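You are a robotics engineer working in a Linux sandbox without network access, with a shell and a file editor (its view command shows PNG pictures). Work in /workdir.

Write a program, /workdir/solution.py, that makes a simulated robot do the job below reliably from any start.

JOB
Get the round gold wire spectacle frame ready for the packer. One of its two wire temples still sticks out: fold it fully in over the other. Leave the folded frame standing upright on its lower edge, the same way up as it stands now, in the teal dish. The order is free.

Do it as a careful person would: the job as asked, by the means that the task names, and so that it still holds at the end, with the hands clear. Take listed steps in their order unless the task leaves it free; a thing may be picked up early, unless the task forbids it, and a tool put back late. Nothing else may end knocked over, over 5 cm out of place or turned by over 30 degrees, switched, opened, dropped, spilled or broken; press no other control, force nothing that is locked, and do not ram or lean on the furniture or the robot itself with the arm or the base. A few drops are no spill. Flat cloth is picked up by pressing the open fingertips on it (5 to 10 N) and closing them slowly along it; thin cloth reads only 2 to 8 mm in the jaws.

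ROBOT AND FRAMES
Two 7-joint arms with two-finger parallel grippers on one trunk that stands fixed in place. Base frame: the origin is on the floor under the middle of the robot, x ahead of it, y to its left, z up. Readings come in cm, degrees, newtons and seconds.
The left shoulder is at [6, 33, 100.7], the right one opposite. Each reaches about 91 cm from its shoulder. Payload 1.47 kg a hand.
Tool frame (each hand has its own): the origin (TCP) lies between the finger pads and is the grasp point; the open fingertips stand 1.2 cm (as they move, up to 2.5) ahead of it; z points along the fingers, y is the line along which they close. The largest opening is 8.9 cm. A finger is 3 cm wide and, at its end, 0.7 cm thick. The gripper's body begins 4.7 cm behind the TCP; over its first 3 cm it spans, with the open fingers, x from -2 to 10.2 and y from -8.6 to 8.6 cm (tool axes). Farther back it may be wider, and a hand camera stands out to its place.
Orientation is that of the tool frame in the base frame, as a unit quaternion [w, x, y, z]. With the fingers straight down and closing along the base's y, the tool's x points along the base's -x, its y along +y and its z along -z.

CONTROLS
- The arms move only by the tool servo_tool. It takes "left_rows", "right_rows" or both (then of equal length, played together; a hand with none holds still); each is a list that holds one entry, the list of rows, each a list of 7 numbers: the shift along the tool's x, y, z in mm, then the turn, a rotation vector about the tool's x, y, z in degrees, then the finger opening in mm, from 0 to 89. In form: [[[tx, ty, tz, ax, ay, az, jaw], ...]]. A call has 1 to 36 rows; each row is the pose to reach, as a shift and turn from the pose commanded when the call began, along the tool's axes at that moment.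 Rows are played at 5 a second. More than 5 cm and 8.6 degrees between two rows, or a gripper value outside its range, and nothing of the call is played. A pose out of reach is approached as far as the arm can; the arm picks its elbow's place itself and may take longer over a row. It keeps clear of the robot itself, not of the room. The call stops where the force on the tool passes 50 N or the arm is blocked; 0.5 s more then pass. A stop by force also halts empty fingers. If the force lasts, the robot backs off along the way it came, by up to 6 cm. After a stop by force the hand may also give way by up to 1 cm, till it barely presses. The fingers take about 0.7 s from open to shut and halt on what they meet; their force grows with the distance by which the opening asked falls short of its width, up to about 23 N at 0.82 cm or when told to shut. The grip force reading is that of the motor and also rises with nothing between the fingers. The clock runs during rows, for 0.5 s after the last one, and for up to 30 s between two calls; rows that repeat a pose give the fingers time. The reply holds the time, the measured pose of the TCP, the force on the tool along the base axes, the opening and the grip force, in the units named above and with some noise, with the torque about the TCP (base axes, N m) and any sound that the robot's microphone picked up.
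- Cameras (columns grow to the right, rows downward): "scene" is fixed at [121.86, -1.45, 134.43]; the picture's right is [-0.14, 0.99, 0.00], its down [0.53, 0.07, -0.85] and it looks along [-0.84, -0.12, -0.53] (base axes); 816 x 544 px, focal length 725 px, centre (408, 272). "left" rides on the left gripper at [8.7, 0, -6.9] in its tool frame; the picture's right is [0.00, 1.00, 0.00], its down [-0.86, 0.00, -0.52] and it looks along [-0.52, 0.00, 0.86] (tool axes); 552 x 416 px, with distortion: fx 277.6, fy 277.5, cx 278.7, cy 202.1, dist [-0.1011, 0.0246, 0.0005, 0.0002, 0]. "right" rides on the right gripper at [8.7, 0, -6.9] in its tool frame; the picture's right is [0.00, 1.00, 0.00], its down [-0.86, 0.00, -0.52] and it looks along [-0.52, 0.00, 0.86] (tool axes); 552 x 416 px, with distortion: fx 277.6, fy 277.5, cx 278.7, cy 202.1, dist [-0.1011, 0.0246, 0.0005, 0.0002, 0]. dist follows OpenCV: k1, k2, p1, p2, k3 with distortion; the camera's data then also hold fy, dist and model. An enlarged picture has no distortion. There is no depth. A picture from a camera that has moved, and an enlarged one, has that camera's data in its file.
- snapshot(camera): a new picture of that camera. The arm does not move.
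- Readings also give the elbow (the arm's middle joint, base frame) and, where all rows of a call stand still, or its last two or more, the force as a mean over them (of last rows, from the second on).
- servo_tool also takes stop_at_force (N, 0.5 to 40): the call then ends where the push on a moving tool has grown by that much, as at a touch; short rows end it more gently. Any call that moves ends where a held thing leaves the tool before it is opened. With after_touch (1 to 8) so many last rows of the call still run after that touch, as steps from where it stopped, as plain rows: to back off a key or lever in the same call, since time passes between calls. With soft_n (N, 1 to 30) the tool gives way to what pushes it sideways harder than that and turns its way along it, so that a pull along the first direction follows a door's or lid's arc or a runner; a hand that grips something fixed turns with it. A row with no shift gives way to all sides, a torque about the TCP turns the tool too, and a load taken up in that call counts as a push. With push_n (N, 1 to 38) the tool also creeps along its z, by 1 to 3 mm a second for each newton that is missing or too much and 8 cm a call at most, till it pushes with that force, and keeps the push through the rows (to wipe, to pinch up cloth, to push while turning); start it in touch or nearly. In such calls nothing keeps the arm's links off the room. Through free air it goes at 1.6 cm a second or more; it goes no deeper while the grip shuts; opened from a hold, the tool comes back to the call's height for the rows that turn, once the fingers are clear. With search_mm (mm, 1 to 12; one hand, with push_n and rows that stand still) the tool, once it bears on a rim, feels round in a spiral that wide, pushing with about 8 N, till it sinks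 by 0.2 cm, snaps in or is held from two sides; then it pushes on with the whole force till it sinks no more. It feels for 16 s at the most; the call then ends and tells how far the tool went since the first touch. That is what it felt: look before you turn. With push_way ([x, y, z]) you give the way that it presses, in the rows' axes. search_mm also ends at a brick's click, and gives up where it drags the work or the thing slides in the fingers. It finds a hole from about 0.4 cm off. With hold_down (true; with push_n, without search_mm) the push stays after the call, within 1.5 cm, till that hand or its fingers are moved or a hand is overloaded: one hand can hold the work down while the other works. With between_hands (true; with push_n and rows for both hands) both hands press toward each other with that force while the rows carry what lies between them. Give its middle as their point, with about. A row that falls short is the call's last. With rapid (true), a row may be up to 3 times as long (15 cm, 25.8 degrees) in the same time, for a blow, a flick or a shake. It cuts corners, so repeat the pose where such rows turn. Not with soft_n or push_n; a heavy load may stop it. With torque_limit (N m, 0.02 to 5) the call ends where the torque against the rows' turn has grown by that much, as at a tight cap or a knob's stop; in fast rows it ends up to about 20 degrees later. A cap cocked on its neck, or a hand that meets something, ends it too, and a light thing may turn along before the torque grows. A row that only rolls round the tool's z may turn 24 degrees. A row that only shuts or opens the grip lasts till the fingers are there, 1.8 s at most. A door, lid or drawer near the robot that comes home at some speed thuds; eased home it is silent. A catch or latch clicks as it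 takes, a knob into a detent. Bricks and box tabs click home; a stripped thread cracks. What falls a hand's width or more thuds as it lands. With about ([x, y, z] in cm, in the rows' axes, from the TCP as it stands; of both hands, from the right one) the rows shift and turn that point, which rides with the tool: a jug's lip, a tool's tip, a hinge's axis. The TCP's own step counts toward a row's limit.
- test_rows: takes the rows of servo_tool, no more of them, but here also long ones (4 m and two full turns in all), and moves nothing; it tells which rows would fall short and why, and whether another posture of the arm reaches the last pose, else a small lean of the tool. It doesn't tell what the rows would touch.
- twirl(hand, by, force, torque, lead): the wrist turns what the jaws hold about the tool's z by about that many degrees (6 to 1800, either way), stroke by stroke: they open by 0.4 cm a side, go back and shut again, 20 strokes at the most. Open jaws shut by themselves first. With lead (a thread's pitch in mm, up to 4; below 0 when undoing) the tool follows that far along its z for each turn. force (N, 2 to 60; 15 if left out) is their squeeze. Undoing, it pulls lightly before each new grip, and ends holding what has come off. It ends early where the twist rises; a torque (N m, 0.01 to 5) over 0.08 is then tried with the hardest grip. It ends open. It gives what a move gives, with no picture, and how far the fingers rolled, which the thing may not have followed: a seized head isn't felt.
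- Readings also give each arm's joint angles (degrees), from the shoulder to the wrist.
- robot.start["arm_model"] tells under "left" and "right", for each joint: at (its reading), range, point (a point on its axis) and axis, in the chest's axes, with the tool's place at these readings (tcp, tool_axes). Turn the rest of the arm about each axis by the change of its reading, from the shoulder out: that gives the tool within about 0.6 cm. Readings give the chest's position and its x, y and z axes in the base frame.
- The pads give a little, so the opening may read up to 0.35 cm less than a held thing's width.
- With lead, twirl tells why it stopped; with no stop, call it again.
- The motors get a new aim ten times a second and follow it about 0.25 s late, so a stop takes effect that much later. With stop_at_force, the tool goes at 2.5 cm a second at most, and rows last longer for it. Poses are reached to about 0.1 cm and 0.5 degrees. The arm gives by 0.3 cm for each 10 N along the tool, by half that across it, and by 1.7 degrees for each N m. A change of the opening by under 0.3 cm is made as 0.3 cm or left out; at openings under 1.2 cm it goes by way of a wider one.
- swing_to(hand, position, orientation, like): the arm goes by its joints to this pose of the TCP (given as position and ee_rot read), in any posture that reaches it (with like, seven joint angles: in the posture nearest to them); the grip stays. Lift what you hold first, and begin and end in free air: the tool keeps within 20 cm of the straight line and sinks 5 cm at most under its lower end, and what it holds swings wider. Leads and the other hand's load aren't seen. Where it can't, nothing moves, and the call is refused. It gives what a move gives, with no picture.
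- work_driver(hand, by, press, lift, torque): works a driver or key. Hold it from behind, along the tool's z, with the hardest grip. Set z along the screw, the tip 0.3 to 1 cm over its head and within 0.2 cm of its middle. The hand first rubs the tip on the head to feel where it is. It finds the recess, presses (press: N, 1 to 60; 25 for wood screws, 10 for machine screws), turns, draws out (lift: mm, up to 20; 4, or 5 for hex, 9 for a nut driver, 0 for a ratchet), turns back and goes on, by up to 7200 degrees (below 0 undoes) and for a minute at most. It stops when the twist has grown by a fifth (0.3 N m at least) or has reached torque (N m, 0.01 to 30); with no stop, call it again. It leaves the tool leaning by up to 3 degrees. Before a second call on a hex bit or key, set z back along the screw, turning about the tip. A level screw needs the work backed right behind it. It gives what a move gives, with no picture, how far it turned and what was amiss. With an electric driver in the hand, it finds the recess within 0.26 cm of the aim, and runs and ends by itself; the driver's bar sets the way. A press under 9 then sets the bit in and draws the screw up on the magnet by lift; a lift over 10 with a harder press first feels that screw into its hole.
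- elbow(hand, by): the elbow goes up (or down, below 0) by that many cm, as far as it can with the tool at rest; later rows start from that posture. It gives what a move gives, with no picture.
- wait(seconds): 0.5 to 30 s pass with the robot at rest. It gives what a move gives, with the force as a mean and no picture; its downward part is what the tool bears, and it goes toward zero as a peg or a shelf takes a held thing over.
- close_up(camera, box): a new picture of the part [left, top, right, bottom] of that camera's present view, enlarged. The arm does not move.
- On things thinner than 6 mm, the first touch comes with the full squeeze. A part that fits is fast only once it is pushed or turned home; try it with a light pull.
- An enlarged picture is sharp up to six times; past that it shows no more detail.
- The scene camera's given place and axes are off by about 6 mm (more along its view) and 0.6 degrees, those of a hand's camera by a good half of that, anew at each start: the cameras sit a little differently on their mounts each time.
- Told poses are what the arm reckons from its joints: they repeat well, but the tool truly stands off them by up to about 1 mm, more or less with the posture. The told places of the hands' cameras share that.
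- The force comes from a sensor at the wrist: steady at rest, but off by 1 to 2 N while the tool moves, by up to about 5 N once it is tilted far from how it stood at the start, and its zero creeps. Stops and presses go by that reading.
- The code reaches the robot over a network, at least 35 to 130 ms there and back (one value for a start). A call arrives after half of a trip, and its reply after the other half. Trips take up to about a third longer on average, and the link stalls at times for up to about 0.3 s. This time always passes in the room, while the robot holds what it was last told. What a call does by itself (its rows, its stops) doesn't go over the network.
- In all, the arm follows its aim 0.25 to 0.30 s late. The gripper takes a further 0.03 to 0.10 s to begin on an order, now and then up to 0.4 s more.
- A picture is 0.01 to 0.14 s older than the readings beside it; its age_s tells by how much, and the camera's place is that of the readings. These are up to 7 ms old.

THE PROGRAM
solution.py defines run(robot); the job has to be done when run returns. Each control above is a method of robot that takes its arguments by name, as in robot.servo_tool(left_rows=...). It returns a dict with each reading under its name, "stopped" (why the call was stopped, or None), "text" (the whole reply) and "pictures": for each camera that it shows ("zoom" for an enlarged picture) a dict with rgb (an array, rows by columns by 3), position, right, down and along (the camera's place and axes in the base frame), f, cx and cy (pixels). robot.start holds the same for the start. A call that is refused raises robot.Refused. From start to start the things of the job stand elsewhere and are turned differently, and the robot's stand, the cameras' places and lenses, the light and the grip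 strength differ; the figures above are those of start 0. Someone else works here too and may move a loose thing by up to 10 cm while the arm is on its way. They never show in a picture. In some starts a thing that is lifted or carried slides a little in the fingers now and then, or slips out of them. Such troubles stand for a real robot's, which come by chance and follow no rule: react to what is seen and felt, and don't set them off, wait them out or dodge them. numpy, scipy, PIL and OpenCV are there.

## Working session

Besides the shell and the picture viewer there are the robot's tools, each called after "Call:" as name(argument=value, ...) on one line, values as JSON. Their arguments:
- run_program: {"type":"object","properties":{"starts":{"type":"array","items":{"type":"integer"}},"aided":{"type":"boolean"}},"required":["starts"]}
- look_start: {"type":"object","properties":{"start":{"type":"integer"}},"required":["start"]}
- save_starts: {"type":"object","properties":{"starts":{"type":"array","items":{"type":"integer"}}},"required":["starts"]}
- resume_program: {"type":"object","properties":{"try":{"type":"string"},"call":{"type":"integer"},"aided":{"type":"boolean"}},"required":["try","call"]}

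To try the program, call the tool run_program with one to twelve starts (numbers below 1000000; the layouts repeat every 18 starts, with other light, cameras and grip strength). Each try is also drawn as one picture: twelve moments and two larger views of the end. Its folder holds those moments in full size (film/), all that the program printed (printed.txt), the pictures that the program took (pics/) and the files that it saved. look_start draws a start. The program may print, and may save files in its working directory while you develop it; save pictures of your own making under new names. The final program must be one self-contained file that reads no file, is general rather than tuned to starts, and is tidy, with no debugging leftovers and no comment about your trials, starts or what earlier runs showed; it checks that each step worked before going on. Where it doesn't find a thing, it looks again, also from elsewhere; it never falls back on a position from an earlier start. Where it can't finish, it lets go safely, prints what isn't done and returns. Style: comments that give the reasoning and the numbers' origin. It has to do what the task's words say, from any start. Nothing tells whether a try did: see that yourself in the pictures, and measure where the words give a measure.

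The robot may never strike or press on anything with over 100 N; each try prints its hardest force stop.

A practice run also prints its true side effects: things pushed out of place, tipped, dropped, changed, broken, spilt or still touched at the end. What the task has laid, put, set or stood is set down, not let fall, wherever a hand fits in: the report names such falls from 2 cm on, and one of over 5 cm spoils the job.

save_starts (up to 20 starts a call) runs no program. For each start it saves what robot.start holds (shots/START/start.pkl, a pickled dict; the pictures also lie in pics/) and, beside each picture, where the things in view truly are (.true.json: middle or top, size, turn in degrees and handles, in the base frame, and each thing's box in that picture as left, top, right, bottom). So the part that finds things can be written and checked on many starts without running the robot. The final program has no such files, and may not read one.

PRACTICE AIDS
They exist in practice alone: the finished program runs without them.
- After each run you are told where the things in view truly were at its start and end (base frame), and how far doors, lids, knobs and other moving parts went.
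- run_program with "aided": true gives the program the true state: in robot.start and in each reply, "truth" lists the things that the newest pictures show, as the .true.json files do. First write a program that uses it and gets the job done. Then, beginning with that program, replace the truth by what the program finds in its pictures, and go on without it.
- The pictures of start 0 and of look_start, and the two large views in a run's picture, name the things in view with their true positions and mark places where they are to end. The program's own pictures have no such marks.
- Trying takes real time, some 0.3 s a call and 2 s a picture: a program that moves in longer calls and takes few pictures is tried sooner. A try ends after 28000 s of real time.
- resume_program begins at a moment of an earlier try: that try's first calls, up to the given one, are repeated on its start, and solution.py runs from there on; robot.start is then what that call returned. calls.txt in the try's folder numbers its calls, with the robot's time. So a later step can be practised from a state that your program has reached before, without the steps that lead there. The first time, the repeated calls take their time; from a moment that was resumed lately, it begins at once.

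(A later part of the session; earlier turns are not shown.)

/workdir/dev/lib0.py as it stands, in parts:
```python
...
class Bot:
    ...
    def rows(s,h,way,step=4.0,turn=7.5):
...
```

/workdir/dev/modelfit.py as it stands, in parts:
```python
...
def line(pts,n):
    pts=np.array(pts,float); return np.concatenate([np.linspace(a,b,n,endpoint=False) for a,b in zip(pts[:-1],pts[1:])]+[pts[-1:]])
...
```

View /workdir/my/all_scene.png

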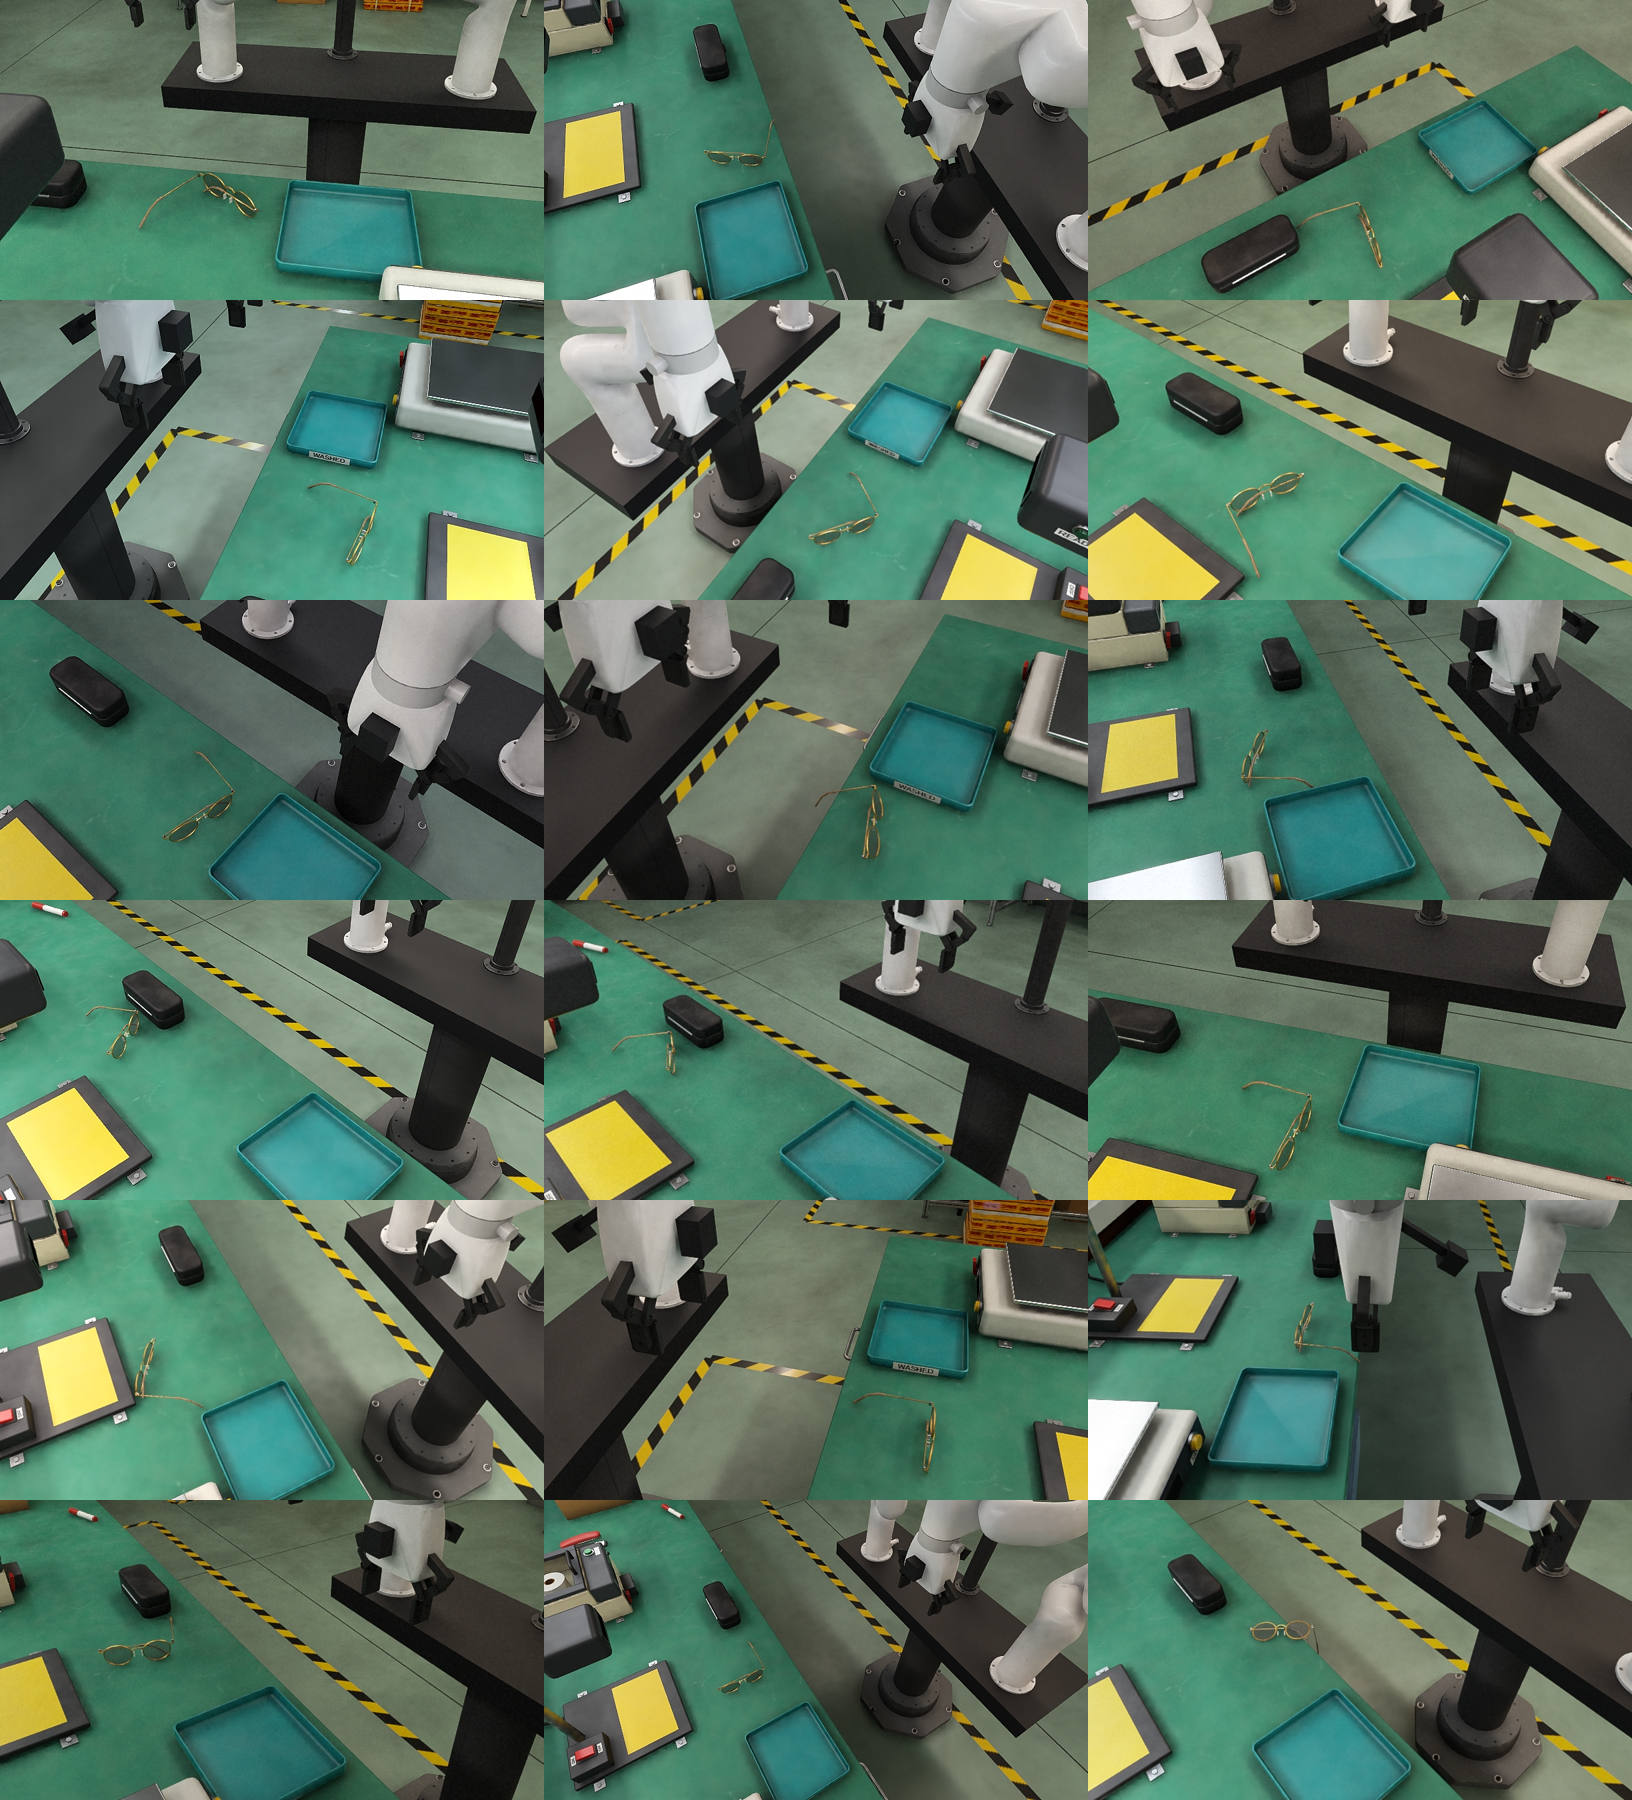

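```bash
cd /workdir && python3 - <<'E'
import pickle,numpy as np
for i in list(range(18))+[25,26,32,35]:
    s=pickle.load(open(f'shots/{i}/start.pkl','rb'))
    print(i,*[np.round(s[h+'_position']).astype(int) for h in('left','right')],*[np.round(s[h+'_ee_rot'],2) for h in('left','right')],s['left_joint angles'][6],s['right_joint angles'][6],s['chest position'])
E
```

```text
0 [ 38   7 112] [ 42 -33 103] [ 0.  0.  1. -0.] [0. 0. 1. 0.] -142.3 155.3 [0.0, 0.02, 100.71]
1 [ 43  17 105] [ 40 -24 109] [0. 0. 1. 0.] [0. 0. 1. 0.] -153.4 -139.1 [0.01, 0.0, 100.71]
2 [ 46   6 100] [ 45 -36 104] [ 0. -0.  1.  0.] [0. 0. 1. 0.] -145.5 156.8 [-0.01, -0.0, 100.71]
3 [ 42  19 104] [ 43 -17 107] [ 0. -0.  1.  0.] [0. 0. 1. 0.] -154.0 -139.9 [-0.0, 0.01, 100.7]
4 [ 48   8 103] [ 41 -37 103] [0. 0. 1. 0.] [-0.  0.  1.  0.] -149.4 153.8 [0.01, -0.01, 100.72]
5 [ 38  11 112] [ 40 -24 108] [-0. -0.  1.  0.] [0. 0. 1. 0.] -144.0 -138.9 [0.0, 0.01, 100.69]
6 [ 43  17 104] [ 35 -17 111] [0. 0. 1. 0.] [ 0.  0.  1. -0.] -153.1 -138.4 [-0.0, 0.01, 100.71]
7 [ 45  23 106] [ 37 -14 111] [0. 0. 1. 0.] [0. 0. 1. 0.] -151.0 -140.4 [-0.0, -0.01, 100.69]
8 [ 44  14 106] [ 41 -21 105] [0. 0. 1. 0.] [0. 0. 1. 0.] -142.3 -138.6 [-0.01, -0.01, 100.7]
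9 [ 46   1 109] [ 41 -30 106] [0. 0. 1. 0.] [ 0. -0.  1. -0.] -139.7 -152.1 [-0.01, 0.01, 100.7]
10 [ 46  -1 107] [ 36 -37 112] [0. 0. 1. 0.] [0. 0. 1. 0.] -139.1 146.8 [0.0, 0.0, 100.69]
11 [ 37  14 108] [ 42 -19 106] [0. 0. 1. 0.] [0. 0. 1. 0.] -138.5 -139.0 [0.0, 0.01, 100.69]
12 [ 38   8 107] [ 39 -25 110] [0. 0. 1. 0.] [0. 0. 1. 0.] -141.8 -139.4 [0.01, 0.0, 100.7]
13 [ 35  17 110] [ 42 -20 109] [0. 0. 1. 0.] [0. 0. 1. 0.] -138.9 -139.6 [0.01, 0.0, 100.68]
14 [ 43  17 106] [ 35 -17 111] [0. 0. 1. 0.] [0. 0. 1. 0.] -153.1 -137.8 [0.02, 0.01, 100.69]
15 [ 46   4 100] [ 41 -34 105] [0. 0. 1. 0.] [ 0. -0.  1.  0.] -143.8 -154.0 [0.0, 0.01, 100.69]
16 [ 36  15 109] [ 44 -68 100] [0. 0. 1. 0.] [ 0. -0.  1. -0.] -137.9 135.3 [0.0, 0.01, 100.69]
17 [ 38  10 111] [ 49 -43 104] [-0.  0.  1.  0.] [0. 0. 1. 0.] -141.0 160.4 [-0.01, 0.01, 100.7]
25 [ 41  21 108] [ 38 -10 109] [ 0. -0.  1.  0.] [0. 0. 1. 0.] -136.0 -141.6 [0.01, 0.01, 100.7]
26 [ 43  18 103] [ 36 -16 112] [0. 0. 1. 0.] [0. 0. 1. 0.] -153.7 -137.6 [-0.0, 0.0, 100.71]
32 [ 36  15 112] [ 42 -20 108] [0. 0. 1. 0.] [0. 0. 1. 0.] -137.4 -139.4 [-0.01, 0.01, 100.7]
35 [ 46   7 104] [ 45 -33 105] [-0.  0.  1. -0.] [0. 0. 1. 0.] -147.2 -158.4 [0.0, -0.01, 100.7]
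```

```bash
cd /workdir && python3 - <<'E'
import pickle,numpy as np,glob
S=set()
for d in glob.glob('shots/*'):
    s=pickle.load(open(d+'/start.pkl','rb'))
    for c,p in s['pictures'].items(): S.add((c,p['rgb'].shape,round(p['f']/10)*10,p.get('model'),tuple(np.round(p.get('dist',[0,0])[:2],1))))
for x in sorted(S,key=str): print(x)
E
mkdir -p src && cat > src/a_geometry.py <<'E'
"""Fold the open temple of a wire spectacle frame and stand the frame upright in the teal dish.

One hand pinches the lens on the folded side and holds the frame just clear of the bench while the
other sweeps the open temple in with its shut fingers. The first hand then carries the frame low
into the dish and sets it down by touch. Every round starts with a fresh look at the bench and does
whatever is still missing, so the same loop checks the result and recovers from a slip or from a
thing that was moved.

Lengths are in cm and angles in degrees; jaw openings are in mm, as the robot takes them. A pose is
a 4 x 4 matrix in the base frame.
"""
from collections import namedtuple
from itertools import product

import cv2
import numpy as np
from scipy import ndimage, optimize
from scipy.spatial import cKDTree
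from scipy.spatial.transform import Rotation


class Setback(Exception):
    """A step did not work out: let go, look again and plan anew."""


# ---------------------------------------------------------------------------------------- geometry

X, Y, Z = np.eye(3)
inverse = np.linalg.inv


def unit(vector):
    return np.asarray(vector, float) / np.linalg.norm(vector, axis=-1, keepdims=True)


def wrap(angle):
    return (angle + 180) % 360 - 180


def shift(vector):
    pose = np.eye(4)
    pose[:3, 3] = vector
    return pose


def turn(rotation_vector):
    pose = np.eye(4)
    pose[:3, :3] = Rotation.from_rotvec(rotation_vector, degrees=True).as_matrix()
    return pose


def turn_of(pose):
    return Rotation.from_matrix(pose[:3, :3]).as_rotvec(degrees=True)


def pose_at(place, z, x_towards):
    """The pose at a place with this z axis, its x axis as near to x_towards as can be."""
    z = unit(z)
    y = unit(np.cross(z, x_towards))
    pose = shift(place)
    pose[:3, :3] = np.column_stack([np.cross(y, z), y, z])
    return pose


def moved_to(pose, place):
    return shift(place - pose[:3, 3]) @ pose


def carried(pose, points):
    """Points given in a pose's own axes (or in those of a stack of poses), seen from outside."""
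    return points @ np.swapaxes(pose[..., :3, :3], -1, -2) + pose[..., None, :3, 3]


def tilt_of(pose):
    return np.degrees(np.arccos(np.clip(pose[2, 2], -1, 1)))


def heading_of(pose):
    return np.degrees(np.arctan2(pose[1, 0], pose[0, 0]))


def polyline(corners, spacing):
    corners = np.array(corners, float)
    legs = [np.linspace(a, b, max(1, round(np.linalg.norm(b - a) / spacing)), endpoint=False)
            for a, b in zip(corners, corners[1:])]
    return np.concatenate(legs + [corners[-1:]])


E
cat > src/d_arms.py <<'E'
# -------------------------------------------------------------------------------------------- arms

SHOULDER = {"left": np.array([6, 33, 100.7]), "right": np.array([6, -33, 100.7])}
OUTWARD = {"left": 1, "right": -1}
OTHER = {"left": "right", "right": "left"}
FINGERS_DOWN = np.diag([-1.0, 1, -1, 1])
CAMERA_ON_TOOL = pose_at([8.7, 0, -6.9], [-0.518, 0, 0.855], Y)

# Longest row, in cm and degrees. Rows play at 5 a second and may be 5 cm and 8.6 degrees at most.
BRISK, STEADY, CREEP = (4.0, 7.5), (1.2, 4.0), (0.12, 1.0)


def posture(side, tools):
    """How far the arm is stretched (64.9 cm at most) and how far its last joint is rolled (175
    degrees at most) at these tool poses. From the robot's arm model: the last joint's axis leaves
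    the wrist 24.7 cm behind the TCP and passes the wrist's centre at 7.6 cm."""
    along, across = tools[..., :3, 2], tools[..., :3, 0]
    reach = tools[..., :3, 3] - 24.7 * along - SHOULDER[side]
    offset = unit(reach - np.sum(reach * along, -1, keepdims=True) * along)
    roll = np.arctan2(np.sum(np.cross(offset, across) * along, -1), np.sum(offset * across, -1))
    return np.linalg.norm(reach - 7.6 * offset, axis=-1), np.degrees(roll)


def yaw_and_lean(tool):
    """Split a tool's orientation into a turn about the vertical and a lean from fingers-down."""
    upright = tool @ FINGERS_DOWN
    *_, z, w = Rotation.from_matrix(upright[:3, :3]).as_quat()
    yaw = 2 * np.degrees(np.arctan2(z, w))
    return yaw, turn_of(turn(-yaw * Z) @ upright)


def between(side, start, goal, pace, roll=0.0):
    """Tool poses from start to goal in a straight line. The hand turns the way round that keeps
    its last joint, now at about `roll`, away from its stops."""
    (yaw, lean), (end_yaw, end_lean) = yaw_and_lean(start), yaw_and_lean(goal)
    roll += wrap(posture(side, start)[1] - roll)
    swing = wrap(end_yaw - yaw)
    swing -= 360 * round((posture(side, goal)[1] - roll + swing) / 360)
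    way = goal[:3, 3] - start[:3, 3]
    angle = np.hypot(swing, np.linalg.norm(end_lean - lean))
    count = int(max(np.linalg.norm(way) / pace[0], angle / pace[1])) + 1
    return [shift(start[:3, 3] + t * way) @ turn((yaw + t * swing) * Z)
            @ turn(lean + t * (end_lean - lean)) @ FINGERS_DOWN
            for t in np.arange(1, count + 1) / count]


def looking(eye, target, top_towards):
    """The tool pose that puts the hand's camera at `eye` and aims it at `target`."""
    along = np.subtract(target, eye)
    return pose_at(eye, along, np.cross(along, top_towards)) @ inverse(CAMERA_ON_TOOL)


E
cat lib1.py 2>/dev/null; cat > dev/gather.py <<'E'
import pickle
class A:
    def __init__(s,robot): s.r=robot; s.last=robot.start
    def pose(s,h):
        w,x,y,z=s.last[h+'_ee_rot']; T=shift(s.last[h+'_position']); T[:3,:3]=Rotation.from_quat([x,y,z,w]).as_matrix(); return T
    def go(s,h,goal,jaw):
        P=between(h,s.pose(h),goal,BRISK,-OUTWARD[h]*s.last[h+'_joint angles'][6])
        for i in range(0,len(P),30):
            a=inverse(s.pose(h)); rows=[[*map(float,(a@p)[:3,3]*10),*map(float,turn_of(a@p)),jaw] for p in P[i:i+30]]
            s.last=s.r.servo_tool(**{h+'_rows':[rows+rows[-1:]]})
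        e=np.linalg.norm(s.pose(h)[:3,3]-goal[:3,3])
        if e>.3 or s.last['stopped']: print(h,e,s.last['stopped'])
def run(robot):
    a=A(robot); out={'start':robot.start}
    for h,y,ty in(('left',36,17),('right',-48,-28)):
        g=looking([52,y,122],[58,ty,80],-OUTWARD[h]*Y); a.go(h,g,89)
    T={t['name']:t for t in robot.start['truth']}; P=np.array(T['round spectacle frame']['centre'])+np.array(T['left temple']['centre']); P/=2
    for c in('left','right','scene'):
        r=robot.snapshot(camera=c); p=r['pictures'][c]; out[c]=p
        d=(P-p['position'])@np.column_stack([p['right'],p['down'],p['along']]); q=d[:2]/d[2]
        if 'dist' in p: r2=q@q; q=q*(1+p['dist'][0]*r2+p['dist'][1]*r2*r2)
        u,v=q*p['f']+[p['cx'],p['cy']]; H,W=p['rgb'].shape[:2]; hh=p['f']*11/d[2]; w=hh*W/H
        r=robot.close_up(camera=c,box=[int(max(0,u-w)),int(max(0,v-hh)),int(min(W,u+w)),int(min(H,v+hh))]); out['z'+c]=r['pictures']['zoom']
    out['last']=a.last
    pickle.dump(out,open('survey.pkl','wb'))
E
cat src/a_geometry.py src/d_arms.py dev/gather.py > solution.py
```

```text
('left', (416, 552, 3), 280, 'radial', (np.float64(-0.1), np.float64(0.0)))
('right', (416, 552, 3), 280, 'radial', (np.float64(-0.1), np.float64(0.0)))
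('scene', (544, 816, 3), 520, None, (np.int64(0), np.int64(0)))
('scene', (544, 816, 3), 590, None, (np.int64(0), np.int64(0)))
('scene', (544, 816, 3), 600, None, (np.int64(0), np.int64(0)))
('scene', (544, 816, 3), 620, None, (np.int64(0), np.int64(0)))
('scene', (544, 816, 3), 630, None, (np.int64(0), np.int64(0)))
('scene', (544, 816, 3), 640, None, (np.int64(0), np.int64(0)))
('scene', (544, 816, 3), 660, None, (np.int64(0), np.int64(0)))
('scene', (544, 816, 3), 680, None, (np.int64(0), np.int64(0)))
('scene', (544, 816, 3), 720, None, (np.int64(0), np.int64(0)))
('scene', (544, 816, 3), 730, None, (np.int64(0), np.int64(0)))
('scene', (544, 816, 3), 750, None, (np.int64(0), np.int64(0)))
```

Call:
run_program(starts=[18,24,35], aided=true)

```text
start 18: the program ran to its end; ended at 8 s after 8 calls; force stops 0; side effects: none; picture: runs/007_start18/film.png
truly, at the start (base frame, cm): left temple middle [68.3, -27.6, 82.4], turned to 90.0 degrees (shut 8.0, open 90.0); round spectacle frame middle [64.6, -17.2, 82.2], turned -124.0 degrees; washed dish middle [68.0, 2.0, 81.1], turned 0.0 degrees; right temple middle [64.0, -18.9, 82.4], turned to 0.0 degrees (shut 0.0, open 90.0); glasses case lid middle [66.0, -50.0, 84.8], turned to -0.0 degrees (shut 0.0, open 100.0); glasses case middle [66.0, -50.0, 81.4], turned -90.0 degrees; parts scale tare button middle [78.3, 10.5, 84.5], slid to -0.0 (shut 0.0, open 0.4)
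truly, at the end (base frame, cm): left temple middle [68.3, -27.6, 82.4], turned to 90.0 degrees (shut 8.0, open 90.0); round spectacle frame middle [64.6, -17.2, 82.2], turned -124.0 degrees; washed dish middle [68.0, 2.0, 81.1], turned 0.0 degrees; glasses case lid middle [66.0, -50.0, 84.8], turned to -0.0 degrees (shut 0.0, open 100.0); glasses case middle [66.0, -50.0, 81.4], turned -90.0 degrees; parts scale power switch middle [78.2, 30.0, 83.5], turned to -0.0 degrees (shut 0.0, open 20.0); right temple middle [64.0, -18.9, 82.4], turned to 0.0 degrees (shut 0.0, open 90.0); parts scale tare button middle [78.3, 10.5, 84.5], slid to -0.0 (shut 0.0, open 0.4)
truly, parts that move: left temple turns from 8 (shut) to 90 (open) degrees: 90 at the start, 90 to 90 on the way, 90 at the end; right temple turns from 0 (shut) to 90 (open) degrees: 0 at the start, 0 to 0 on the way, 0 at the end; glasses case lid turns from 0 (shut) to 100 (open) degrees: -0 at the start, -0 to -0 on the way, -0 at the end; parts scale tare button slides from 0 (shut) to 4 (open) mm: -0 at the start, -0 to -0 on the way, -0 at the end; parts scale power switch turns from 0 (shut) to 20 (open) degrees: -0 at the start, -0 to -0 on the way, -0 at the end

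start 24: the program ran to its end; ended at 8 s after 8 calls; force stops 0; side effects: none; picture: runs/007_start24/film.png
truly, at the start (base frame, cm): left temple middle [47.8, -12.0, 82.4], turned to 90.0 degrees (shut 8.0, open 90.0); round spectacle frame middle [56.1, -4.7, 82.2], turned 168.0 degrees; washed dish middle [53.0, 12.0, 81.1], turned 0.0 degrees; parts scale tare button middle [63.3, 20.5, 84.5], slid to -0.0 (shut 0.0, open 0.4); right temple middle [54.2, -4.8, 82.4], turned to 0.0 degrees (shut 0.0, open 90.0); parts scale power switch middle [63.1, 40.0, 83.5], turned to -0.0 degrees (shut 0.0, open 20.0); glasses case lid middle [51.0, -40.0, 84.8], turned to -0.0 degrees (shut 0.0, open 100.0); glasses case middle [51.0, -40.0, 81.4], turned -90.0 degrees; white inner box middle [49.0, 15.8, 64.8], turned -90.0 degrees; packing bench left drawer middle [57.0, 25.0, 64.8], slid to 0.0 (shut 0.0, open 34.0); white inner box middle [49.0, 34.2, 64.8], turned -90.0 degrees; parts scale pan middle [82.0, 30.0, 88.8], slid to -0.0 (shut -0.1, open 1.2)
truly, at the end (base frame, cm): left temple middle [47.8, -12.0, 82.4], turned to 90.0 degrees (shut 8.0, open 90.0); round spectacle frame middle [56.1, -4.7, 82.2], turned 168.0 degrees; washed dish middle [53.0, 12.0, 81.1], turned 0.0 degrees; glasses case lid middle [51.0, -40.0, 84.8], turned to -0.0 degrees (shut 0.0, open 100.0); parts scale power switch middle [63.1, 40.0, 83.5], turned to -0.0 degrees (shut 0.0, open 20.0); glasses case middle [51.0, -40.0, 81.4], turned -90.0 degrees; parts scale tare button middle [63.3, 20.5, 84.5], slid to -0.0 (shut 0.0, open 0.4); label printer power switch middle [75.2, -57.2, 84.1], turned to -0.0 degrees (shut 0.0, open 20.0);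 parts scale pan middle [82.0, 30.0, 88.8], slid to -0.0 (shut -0.1, open 1.2)
truly, parts that move: left temple turns from 8 (shut) to 90 (open) degrees: 90 at the start, 90 to 90 on the way, 90 at the end; parts scale tare button slides from 0 (shut) to 4 (open) mm: -0 at the start, -0 to -0 on the way, -0 at the end; right temple turns from 0 (shut) to 90 (open) degrees: 0 at the start, 0 to 0 on the way, 0 at the end; parts scale power switch turns from 0 (shut) to 20 (open) degrees: -0 at the start, -0 to -0 on the way, -0 at the end; glasses case lid turns from 0 (shut) to 100 (open) degrees: -0 at the start, -0 to -0 on the way, -0 at the end; packing bench left drawer slides from 0 (shut) to 340 (open) mm: 0 at the start, 0 to 0 on the way, 0 at the end; parts scale pan slides from -1 (shut) to 12 (open) mm: -0 at the start, -0 to -0 on the way, -0 at the end; label printer power switch turns from 0 (shut) to 20 (open) degrees: -0 at the start, -0 to -0 on the way, -0 at the end

start 35: the program ran to its end; ended at 7 s after 8 calls; force stops 0; side effects: none; picture: runs/007_start35/film.png
truly, at the start (base frame, cm): left temple middle [52.0, -19.6, 72.0], turned to 90.0 degrees (shut 8.0, open 90.0); round spectacle frame middle [58.6, -22.1, 80.5], turned 142.0 degrees; washed dish middle [68.0, 7.0, 81.1], turned 0.0 degrees; right temple middle [57.0, -21.2, 80.1], turned to -0.0 degrees (shut 0.0, open 90.0); glasses case lid middle [66.0, -45.0, 84.8], turned to -0.0 degrees (shut 0.0, open 100.0); glasses case middle [66.0, -45.0, 81.4], turned -90.0 degrees; parts scale tare button middle [78.3, 15.5, 84.5], slid to -0.0 (shut 0.0, open 0.4); white inner box middle [64.0, 10.8, 64.8], turned -90.0 degrees
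truly, at the end (base frame, cm): left temple middle [52.0, -19.6, 72.0], turned to 90.0 degrees (shut 8.0, open 90.0); round spectacle frame middle [58.6, -22.1, 80.5], turned 142.0 degrees; washed dish middle [68.0, 7.0, 81.1], turned 0.0 degrees; glasses case lid middle [66.0, -45.0, 84.8], turned to -0.0 degrees (shut 0.0, open 100.0); glasses case middle [66.0, -45.0, 81.4], turned -90.0 degrees; parts scale power switch middle [78.2, 35.0, 83.5], turned to -0.0 degrees (shut 0.0, open 20.0); right temple middle [57.0, -21.2, 80.1], turned to -0.0 degrees (shut 0.0, open 90.0); parts scale tare button middle [78.3, 15.5, 84.5], slid to -0.0 (shut 0.0, open 0.4)
truly, parts that move: left temple turns from 8 (shut) to 90 (open) degrees: 90 at the start, 90 to 90 on the way, 90 at the end; right temple turns from 0 (shut) to 90 (open) degrees: -0 at the start, -0 to -0 on the way, -0 at the end; glasses case lid turns from 0 (shut) to 100 (open) degrees: -0 at the start, -0 to -0 on the way, -0 at the end; parts scale tare button slides from 0 (shut) to 4 (open) mm: -0 at the start, -0 to -0 on the way, -0 at the end; parts scale power switch turns from 0 (shut) to 20 (open) degrees: -0 at the start, -0 to -0 on the way, -0 at the end
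```

```bash
cd /workdir && python3 - <<'E'
from PIL import Image
import pickle
W=Image.new('RGB',(480*4,362*3))
for j,i in enumerate([18,24,35]):
    s=pickle.load(open(f'runs/007_start{i}/survey.pkl','rb'))
    for k,n in enumerate(['left','right','zleft','zright']):
        W.paste(Image.fromarray(s[n]['rgb']).resize((480,362)),(k*480,j*362))
    print(s['last']['left_position'],s['last']['right_position'],s['last']['left_joint angles'],s['last']['right_joint angles'])
W.save('my/a.png')
E
```

```text
[53.6, 35.27, 111.01] [53.54, -47.09, 111.1] [-25.9, 7.1, -1.6, 98.2, 51.0, 98.7, -124.9] [97.3, -33.7, -116.7, 81.5, 24.7, 98.1, -113.8]
[53.6, 35.27, 111.0] [53.59, -47.06, 111.04] [9.2, 8.7, -40.1, 98.0, 55.0, 102.1, -127.4] [0.8, 33.4, -61.0, 76.2, 69.9, 129.0, -137.8]
[53.58, 35.3, 111.04] [53.53, -47.05, 111.06] [-7.1, 7.2, -21.9, 98.3, 52.9, 100.0, -126.2] [1.7, 34.0, -62.8, 76.5, 70.8, 129.6, -138.5]
```

View /workdir/my/a.png

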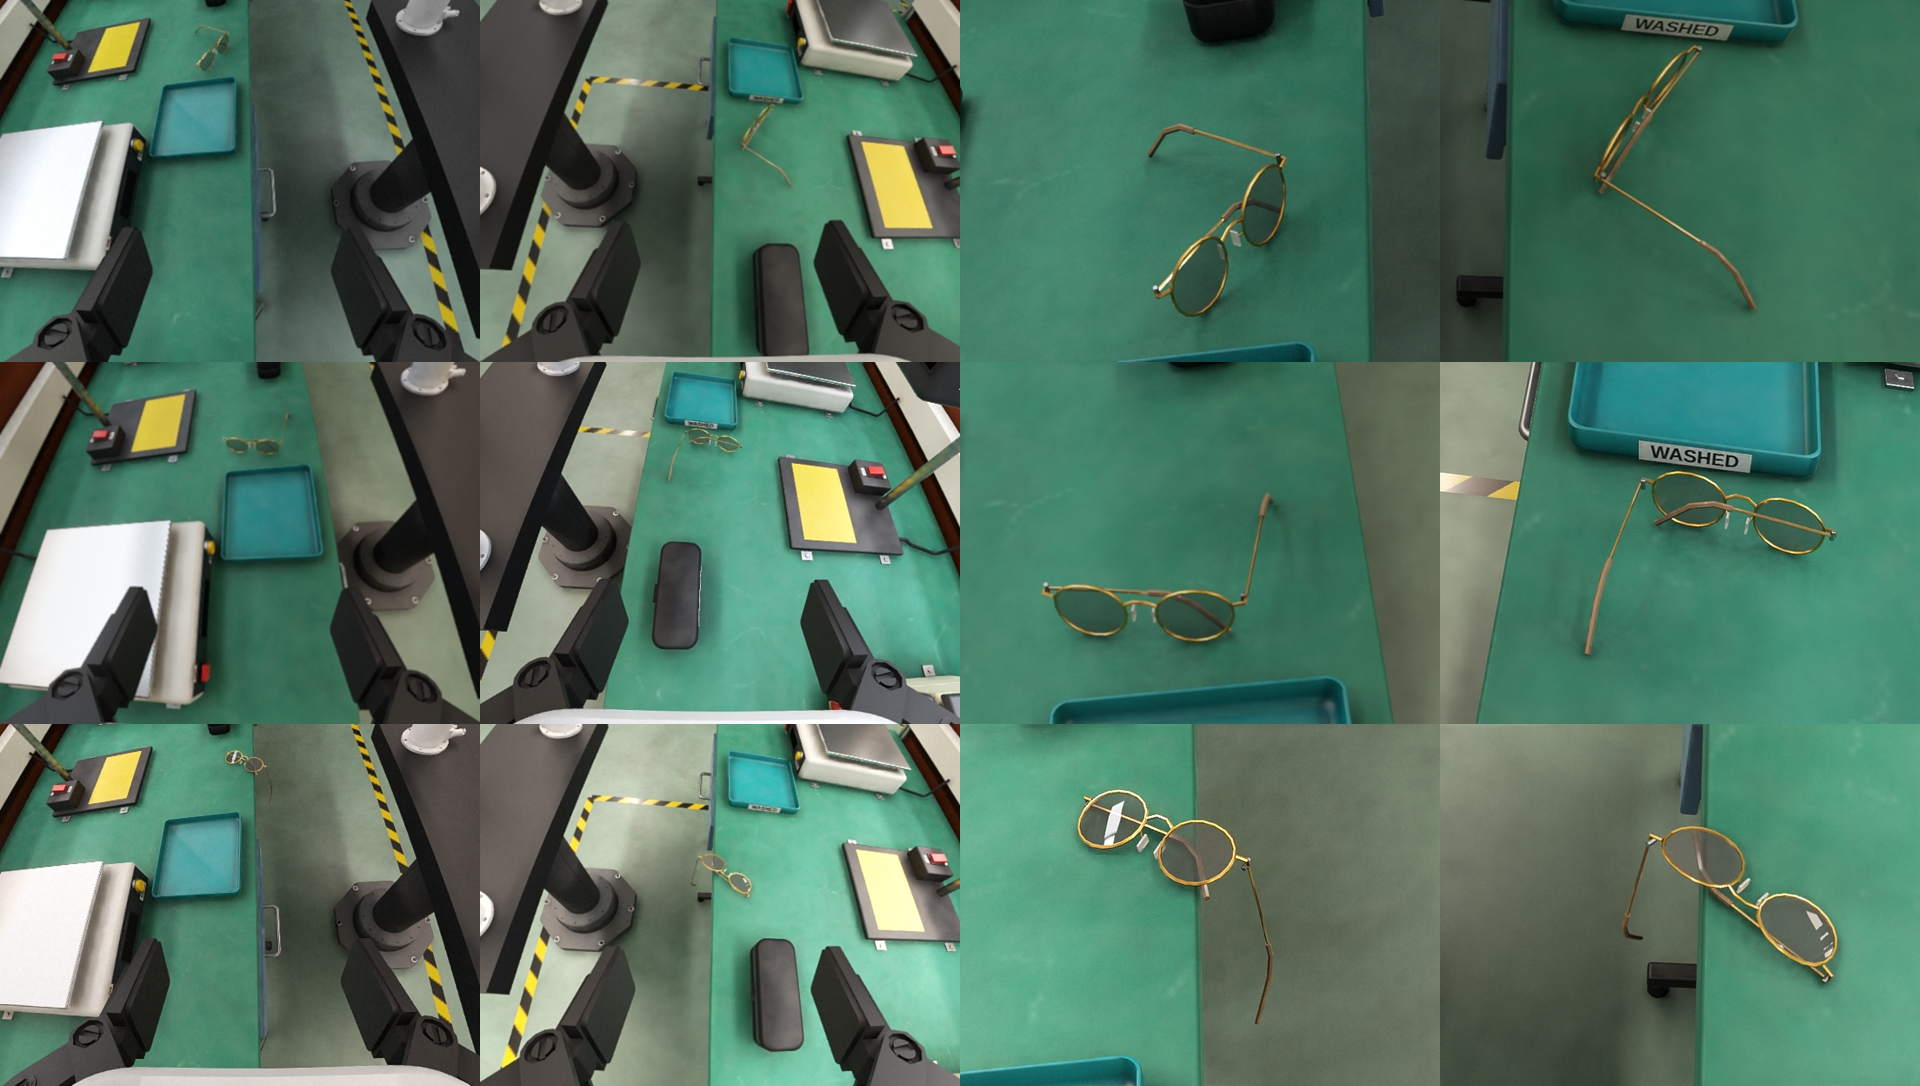

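```bash
cd /workdir && sed -i "s/(('left',36,17),('right',-48,-28))/(('left',32,6),('right',-48,-24))/; s/\[58,ty,80\]/[57,ty,80]/" dev/gather.py && cat src/a_geometry.py src/d_arms.py dev/gather.py > solution.py
```

```text
(no output)
```

Call:
run_program(starts=[25,27,30,32,34,22], aided=true)

```text
start 25: the program ran to its end; ended at 8 s after 8 calls; force stops 0; side effects: none; picture: runs/008_start25/film.png
truly, at the start (base frame, cm): left temple middle [49.5, 6.5, 78.4], turned to 89.8 degrees (shut 8.0, open 90.0); round spectacle frame middle [59.0, 2.3, 82.0], turned 107.0 degrees; washed dish middle [63.0, 22.0, 81.1], turned 0.0 degrees; right temple middle [58.1, 3.9, 82.0], turned to 0.0 degrees (shut 0.0, open 90.0); glasses case lid middle [61.0, -30.0, 84.8], turned to -0.0 degrees (shut 0.0, open 100.0); parts scale tare button middle [73.3, 30.5, 84.5], slid to -0.0 (shut 0.0, open 0.4); glasses case middle [61.0, -30.0, 81.4], turned -90.0 degrees
truly, at the end (base frame, cm): left temple middle [49.5, 6.5, 78.4], turned to 89.8 degrees (shut 8.0, open 90.0); round spectacle frame middle [59.0, 2.3, 82.0], turned 107.0 degrees; washed dish middle [63.0, 22.0, 81.1], turned 0.0 degrees; glasses case lid middle [61.0, -30.0, 84.8], turned to -0.0 degrees (shut 0.0, open 100.0); parts scale tare button middle [73.3, 30.5, 84.5], slid to -0.0 (shut 0.0, open 0.4); glasses case middle [61.0, -30.0, 81.4], turned -90.0 degrees; right temple middle [58.1, 3.9, 82.0], turned to 0.0 degrees (shut 0.0, open 90.0); parts scale power switch middle [73.2, 50.0, 83.5], turned to -0.0 degrees (shut 0.0, open 20.0); label printer power switch middle [85.2, -47.2, 84.1], turned to -0.0 degrees (shut 0.0, open 20.0); label printer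 print button middle [90.2, -61.0, 94.6], slid to -0.0 (shut 0.0, open 0.4)
truly, parts that move: left temple turns from 8 (shut) to 90 (open) degrees: 89.8 at the start, 89.8 to 89.8 on the way, 89.8 at the end; right temple turns from 0 (shut) to 90 (open) degrees: 0 at the start, 0 to 0 on the way, 0 at the end; glasses case lid turns from 0 (shut) to 100 (open) degrees: -0 at the start, -0 to -0 on the way, -0 at the end; parts scale tare button slides from 0 (shut) to 4 (open) mm: -0 at the start, -0 to -0 on the way, -0 at the end; label printer power switch turns from 0 (shut) to 20 (open) degrees: -0 at the start, -0 to -0 on the way, -0 at the end; label printer print button slides from 0 (shut) to 4 (open) mm: -0 at the start, -0 to -0 on the way, -0 at the end; parts scale power switch turns from 0 (shut) to 20 (open) degrees: -0 at the start, -0 to -0 on the way, -0 at the end

start 27: the program ran to its end; ended at 14 s after 9 calls; force stops 0; side effects: none; picture: runs/008_start27/film.png
truly, at the start (base frame, cm): left temple middle [81.3, -44.9, 82.4], turned to 90.0 degrees (shut 8.0, open 90.0); round spectacle frame middle [81.3, -33.9, 82.2], turned -144.0 degrees; washed dish middle [73.0, 12.0, 81.1], turned 0.0 degrees; glasses case lid middle [71.0, -40.0, 84.8], turned to -0.0 degrees (shut 0.0, open 100.0); glasses case middle [71.0, -40.0, 81.4], turned -90.0 degrees
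truly, at the end (base frame, cm): left temple middle [81.3, -44.9, 82.4], turned to 90.0 degrees (shut 8.0, open 90.0); round spectacle frame middle [81.3, -33.9, 82.2], turned -144.0 degrees; washed dish middle [73.0, 12.0, 81.1], turned 0.0 degrees; glasses case lid middle [71.0, -40.0, 84.8], turned to -0.0 degrees (shut 0.0, open 100.0); glasses case middle [71.0, -40.0, 81.4], turned -90.0 degrees; right temple middle [80.1, -35.3, 82.4], turned to 0.0 degrees (shut 0.0, open 90.0); parts scale tare button middle [83.3, 20.5, 84.5], slid to -0.0 (shut 0.0, open 0.4); parts scale power switch middle [83.2, 40.0, 83.5], turned to -0.0 degrees (shut 0.0, open 20.0)
truly, parts that move: left temple turns from 8 (shut) to 90 (open) degrees: 90 at the start, 90 to 90 on the way, 90 at the end; glasses case lid turns from 0 (shut) to 100 (open) degrees: -0 at the start, -0 to -0 on the way, -0 at the end; parts scale tare button slides from 0 (shut) to 4 (open) mm: -0 at the start, -0 to -0 on the way, -0 at the end; parts scale power switch turns from 0 (shut) to 20 (open) degrees: -0 at the start, -0 to -0 on the way, -0 at the end; right temple turns from 0 (shut) to 90 (open) degrees: 0 at the start, 0 to 0 on the way, 0 at the end

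start 30: the program ran to its end; ended at 9 s after 8 calls; force stops 0; side effects: none; picture: runs/008_start30/film.png
truly, at the start (base frame, cm): left temple middle [78.9, -7.1, 82.4], turned to 90.0 degrees (shut 8.0, open 90.0); round spectacle frame middle [83.1, -17.3, 82.2], turned 59.0 degrees; washed dish middle [68.0, 7.0, 81.1], turned 0.0 degrees; parts scale tare button middle [78.3, 15.5, 84.5], slid to -0.0 (shut 0.0, open 0.4); glasses case lid middle [66.0, -45.0, 84.8], turned to -0.0 degrees (shut 0.0, open 100.0); glasses case middle [66.0, -45.0, 81.4], turned -90.0 degrees; white inner box middle [64.0, 10.8, 64.8], turned -90.0 degrees
truly, at the end (base frame, cm): left temple middle [78.9, -7.1, 82.4], turned to 90.0 degrees (shut 8.0, open 90.0); round spectacle frame middle [83.1, -17.3, 82.2], turned 59.0 degrees; washed dish middle [68.0, 7.0, 81.1], turned 0.0 degrees; glasses case lid middle [66.0, -45.0, 84.8], turned to -0.0 degrees (shut 0.0, open 100.0); glasses case middle [66.0, -45.0, 81.4], turned -90.0 degrees; parts scale power switch middle [78.2, 35.0, 83.5], turned to -0.0 degrees (shut 0.0, open 20.0); parts scale tare button middle [78.3, 15.5, 84.5], slid to -0.0 (shut 0.0, open 0.4)
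truly, parts that move: left temple turns from 8 (shut) to 90 (open) degrees: 90 at the start, 90 to 90 on the way, 90 at the end; parts scale tare button slides from 0 (shut) to 4 (open) mm: -0 at the start, -0 to -0 on the way, -0 at the end; glasses case lid turns from 0 (shut) to 100 (open) degrees: -0 at the start, -0 to -0 on the way, -0 at the end; parts scale power switch turns from 0 (shut) to 20 (open) degrees: -0 at the start, -0 to -0 on the way, -0 at the end

start 32: the program ran to its end; ended at 8 s after 8 calls; force stops 0; side effects: none; picture: runs/008_start32/film.png
truly, at the start (base frame, cm): left temple middle [49.4, -2.8, 82.2], turned to 90.0 degrees (shut 8.0, open 90.0); round spectacle frame middle [57.6, -10.2, 82.2], turned 84.0 degrees; washed dish middle [58.0, 12.0, 81.1], turned 0.0 degrees; right temple middle [57.3, -8.4, 82.4], turned to 0.0 degrees (shut 0.0, open 90.0); glasses case lid middle [56.0, -40.0, 84.8], turned to -0.0 degrees (shut 0.0, open 100.0); glasses case middle [56.0, -40.0, 81.4], turned -90.0 degrees; parts scale tare button middle [68.3, 20.5, 84.5], slid to -0.0 (shut 0.0, open 0.4)
truly, at the end (base frame, cm): left temple middle [49.4, -2.8, 82.2], turned to 90.0 degrees (shut 8.0, open 90.0); round spectacle frame middle [57.6, -10.2, 82.2], turned 84.0 degrees; washed dish middle [58.0, 12.0, 81.1], turned 0.0 degrees; glasses case lid middle [56.0, -40.0, 84.8], turned to -0.0 degrees (shut 0.0, open 100.0); glasses case middle [56.0, -40.0, 81.4], turned -90.0 degrees; parts scale tare button middle [68.3, 20.5, 84.5], slid to -0.0 (shut 0.0, open 0.4); parts scale power switch middle [68.2, 40.0, 83.5], turned to -0.0 degrees (shut 0.0, open 20.0); label printer power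 switch middle [80.2, -57.2, 84.1], turned to -0.0 degrees (shut 0.0, open 20.0); parts scale pan middle [87.0, 30.0, 88.8], slid to -0.0 (shut -0.1, open 1.2)
truly, parts that move: left temple turns from 8 (shut) to 90 (open) degrees: 90 at the start, 90 to 90 on the way, 90 at the end; right temple turns from 0 (shut) to 90 (open) degrees: 0 at the start, 0 to 0 on the way, 0 at the end; glasses case lid turns from 0 (shut) to 100 (open) degrees: -0 at the start, -0 to -0 on the way, -0 at the end; parts scale tare button slides from 0 (shut) to 4 (open) mm: -0 at the start, -0 to -0 on the way, -0 at the end; parts scale pan slides from -1 (shut) to 12 (open) mm: -0 at the start, -0 to -0 on the way, -0 at the end; label printer power switch turns from 0 (shut) to 20 (open) degrees: -0 at the start, -0 to -0 on the way, -0 at the end; parts scale power switch turns from 0 (shut) to 20 (open) degrees: -0 at the start, -0 to -0 on the way, -0 at the end

start 34: the program ran to its end; ended at 9 s after 8 calls; force stops 0; side effects: none; picture: runs/008_start34/film.png
truly, at the start (base frame, cm): left temple middle [69.5, -10.5, 82.4], turned to 90.0 degrees (shut 8.0, open 90.0); round spectacle frame middle [76.2, -1.8, 82.2], turned 179.0 degrees; washed dish middle [73.0, 22.0, 81.1], turned 0.0 degrees; right temple middle [74.4, -2.2, 82.4], turned to 0.0 degrees (shut 0.0, open 90.0)
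truly, at the end (base frame, cm): left temple middle [69.5, -10.5, 82.4], turned to 90.0 degrees (shut 8.0, open 90.0); round spectacle frame middle [76.2, -1.8, 82.2], turned 179.0 degrees; washed dish middle [73.0, 22.0, 81.1], turned 0.0 degrees; glasses case lid middle [71.0, -30.0, 84.8], turned to -0.0 degrees (shut 0.0, open 100.0); glasses case middle [71.0, -30.0, 81.4], turned -90.0 degrees; parts scale tare button middle [83.3, 30.5, 84.5], slid to -0.0 (shut 0.0, open 0.4)
truly, parts that move: left temple turns from 8 (shut) to 90 (open) degrees: 90 at the start, 90 to 90 on the way, 90 at the end; right temple turns from 0 (shut) to 90 (open) degrees: 0 at the start, 0 to 0 on the way, 0 at the end; parts scale tare button slides from 0 (shut) to 4 (open) mm: -0 at the start, -0 to -0 on the way, -0 at the end; glasses case lid turns from 0 (shut) to 100 (open) degrees: -0 at the start, -0 to -0 on the way, -0 at the end

start 22: the program ran to its end; ended at 8 s after 8 calls; force stops 0; side effects: none; picture: runs/008_start22/film.png
truly, at the start (base frame, cm): left temple middle [57.9, -19.0, 82.4], turned to 90.0 degrees (shut 8.0, open 90.0); round spectacle frame middle [61.0, -29.6, 82.2], turned 53.0 degrees; washed dish middle [58.0, 2.0, 81.1], turned 0.0 degrees; parts scale tare button middle [68.3, 10.5, 84.5], slid to -0.0 (shut 0.0, open 0.4); glasses case lid middle [56.0, -50.0, 84.8], turned to -0.0 degrees (shut 0.0, open 100.0); right temple middle [61.7, -27.9, 82.4], turned to 0.0 degrees (shut 0.0, open 90.0); glasses case middle [56.0, -50.0, 81.4], turned -90.0 degrees; white inner box middle [54.0, 5.8, 64.8], turned -90.0 degrees; parts scale power switch middle [68.2, 30.0, 83.5], turned to -0.0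 degrees (shut 0.0, open 20.0); packing bench left drawer middle [62.0, 15.0, 64.8], slid to 0.0 (shut 0.0, open 34.0)
truly, at the end (base frame, cm): left temple middle [57.9, -19.0, 82.4], turned to 90.0 degrees (shut 8.0, open 90.0); round spectacle frame middle [61.0, -29.6, 82.2], turned 53.0 degrees; washed dish middle [58.0, 2.0, 81.1], turned 0.0 degrees; glasses case lid middle [56.0, -50.0, 84.8], turned to -0.0 degrees (shut 0.0, open 100.0); glasses case middle [56.0, -50.0, 81.4], turned -90.0 degrees; parts scale power switch middle [68.2, 30.0, 83.5], turned to -0.0 degrees (shut 0.0, open 20.0); right temple middle [61.7, -27.9, 82.4], turned to 0.0 degrees (shut 0.0, open 90.0); parts scale tare button middle [68.3, 10.5, 84.5], slid to -0.0 (shut 0.0, open 0.4); parts scale pan middle [87.0, 20.0, 88.8], slid to -0.0 (shut -0.1, open 1.2); label printer power switch middle [80.2, -67.2, 84.1], turned to -0.0 degrees (shut 0.0, open 20.0)
truly, parts that move: left temple turns from 8 (shut) to 90 (open) degrees: 90 at the start, 90 to 90 on the way, 90 at the end; parts scale tare button slides from 0 (shut) to 4 (open) mm: -0 at the start, -0 to -0 on the way, -0 at the end; glasses case lid turns from 0 (shut) to 100 (open) degrees: -0 at the start, -0 to -0 on the way, -0 at the end; right temple turns from 0 (shut) to 90 (open) degrees: 0 at the start, 0 to 0 on the way, 0 at the end; parts scale power switch turns from 0 (shut) to 20 (open) degrees: -0 at the start, -0 to -0 on the way, -0 at the end; packing bench left drawer slides from 0 (shut) to 340 (open) mm: 0 at the start, 0 to 0 on the way, 0 at the end; parts scale pan slides from -1 (shut) to 12 (open) mm: -0 at the start, -0 to -0 on the way, -0 at the end; label printer power switch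 turns from 0 (shut) to 20 (open) degrees: -0 at the start, -0 to -0 on the way, -0 at the end
```

```bash
cd /workdir && cat > dev/feat.py <<'E'
import pickle,glob,numpy as np,cv2
import matplotlib; matplotlib.use('Agg')
import matplotlib.pyplot as plt
fs=sorted(glob.glob('runs/00[78]_start*/survey.pkl'))
fig,ax=plt.subplots(3,9,figsize=(20,7.5))
for j,f in enumerate(fs):
    s=pickle.load(open(f,'rb'))
    for i,c in enumerate(['left','right','scene']):
        im=cv2.GaussianBlur(s[c]['rgb'].astype(np.float32),(0,0),0.8); R,G,B=np.moveaxis(im,2,0)
        a=(G-R)/(G+R+10); b=(B-G)/(B+G+10)
        ax[i,j].hist2d(a.ravel(),b.ravel(),bins=80,range=[[-.4,.8],[-.6,.3]],norm=matplotlib.colors.LogNorm()); ax[i,j].grid(alpha=.4)
plt.tight_layout(); plt.savefig('my/a.png',dpi=90)
E
python3 dev/feat.py
```

```text
Traceback (most recent call last):
  File "/workdir/dev/feat.py", line 2, in <module>
    import matplotlib; matplotlib.use('Agg')
    ^^^^^^^^^^^^^^^^^
ModuleNotFoundError: No module named 'matplotlib'
```

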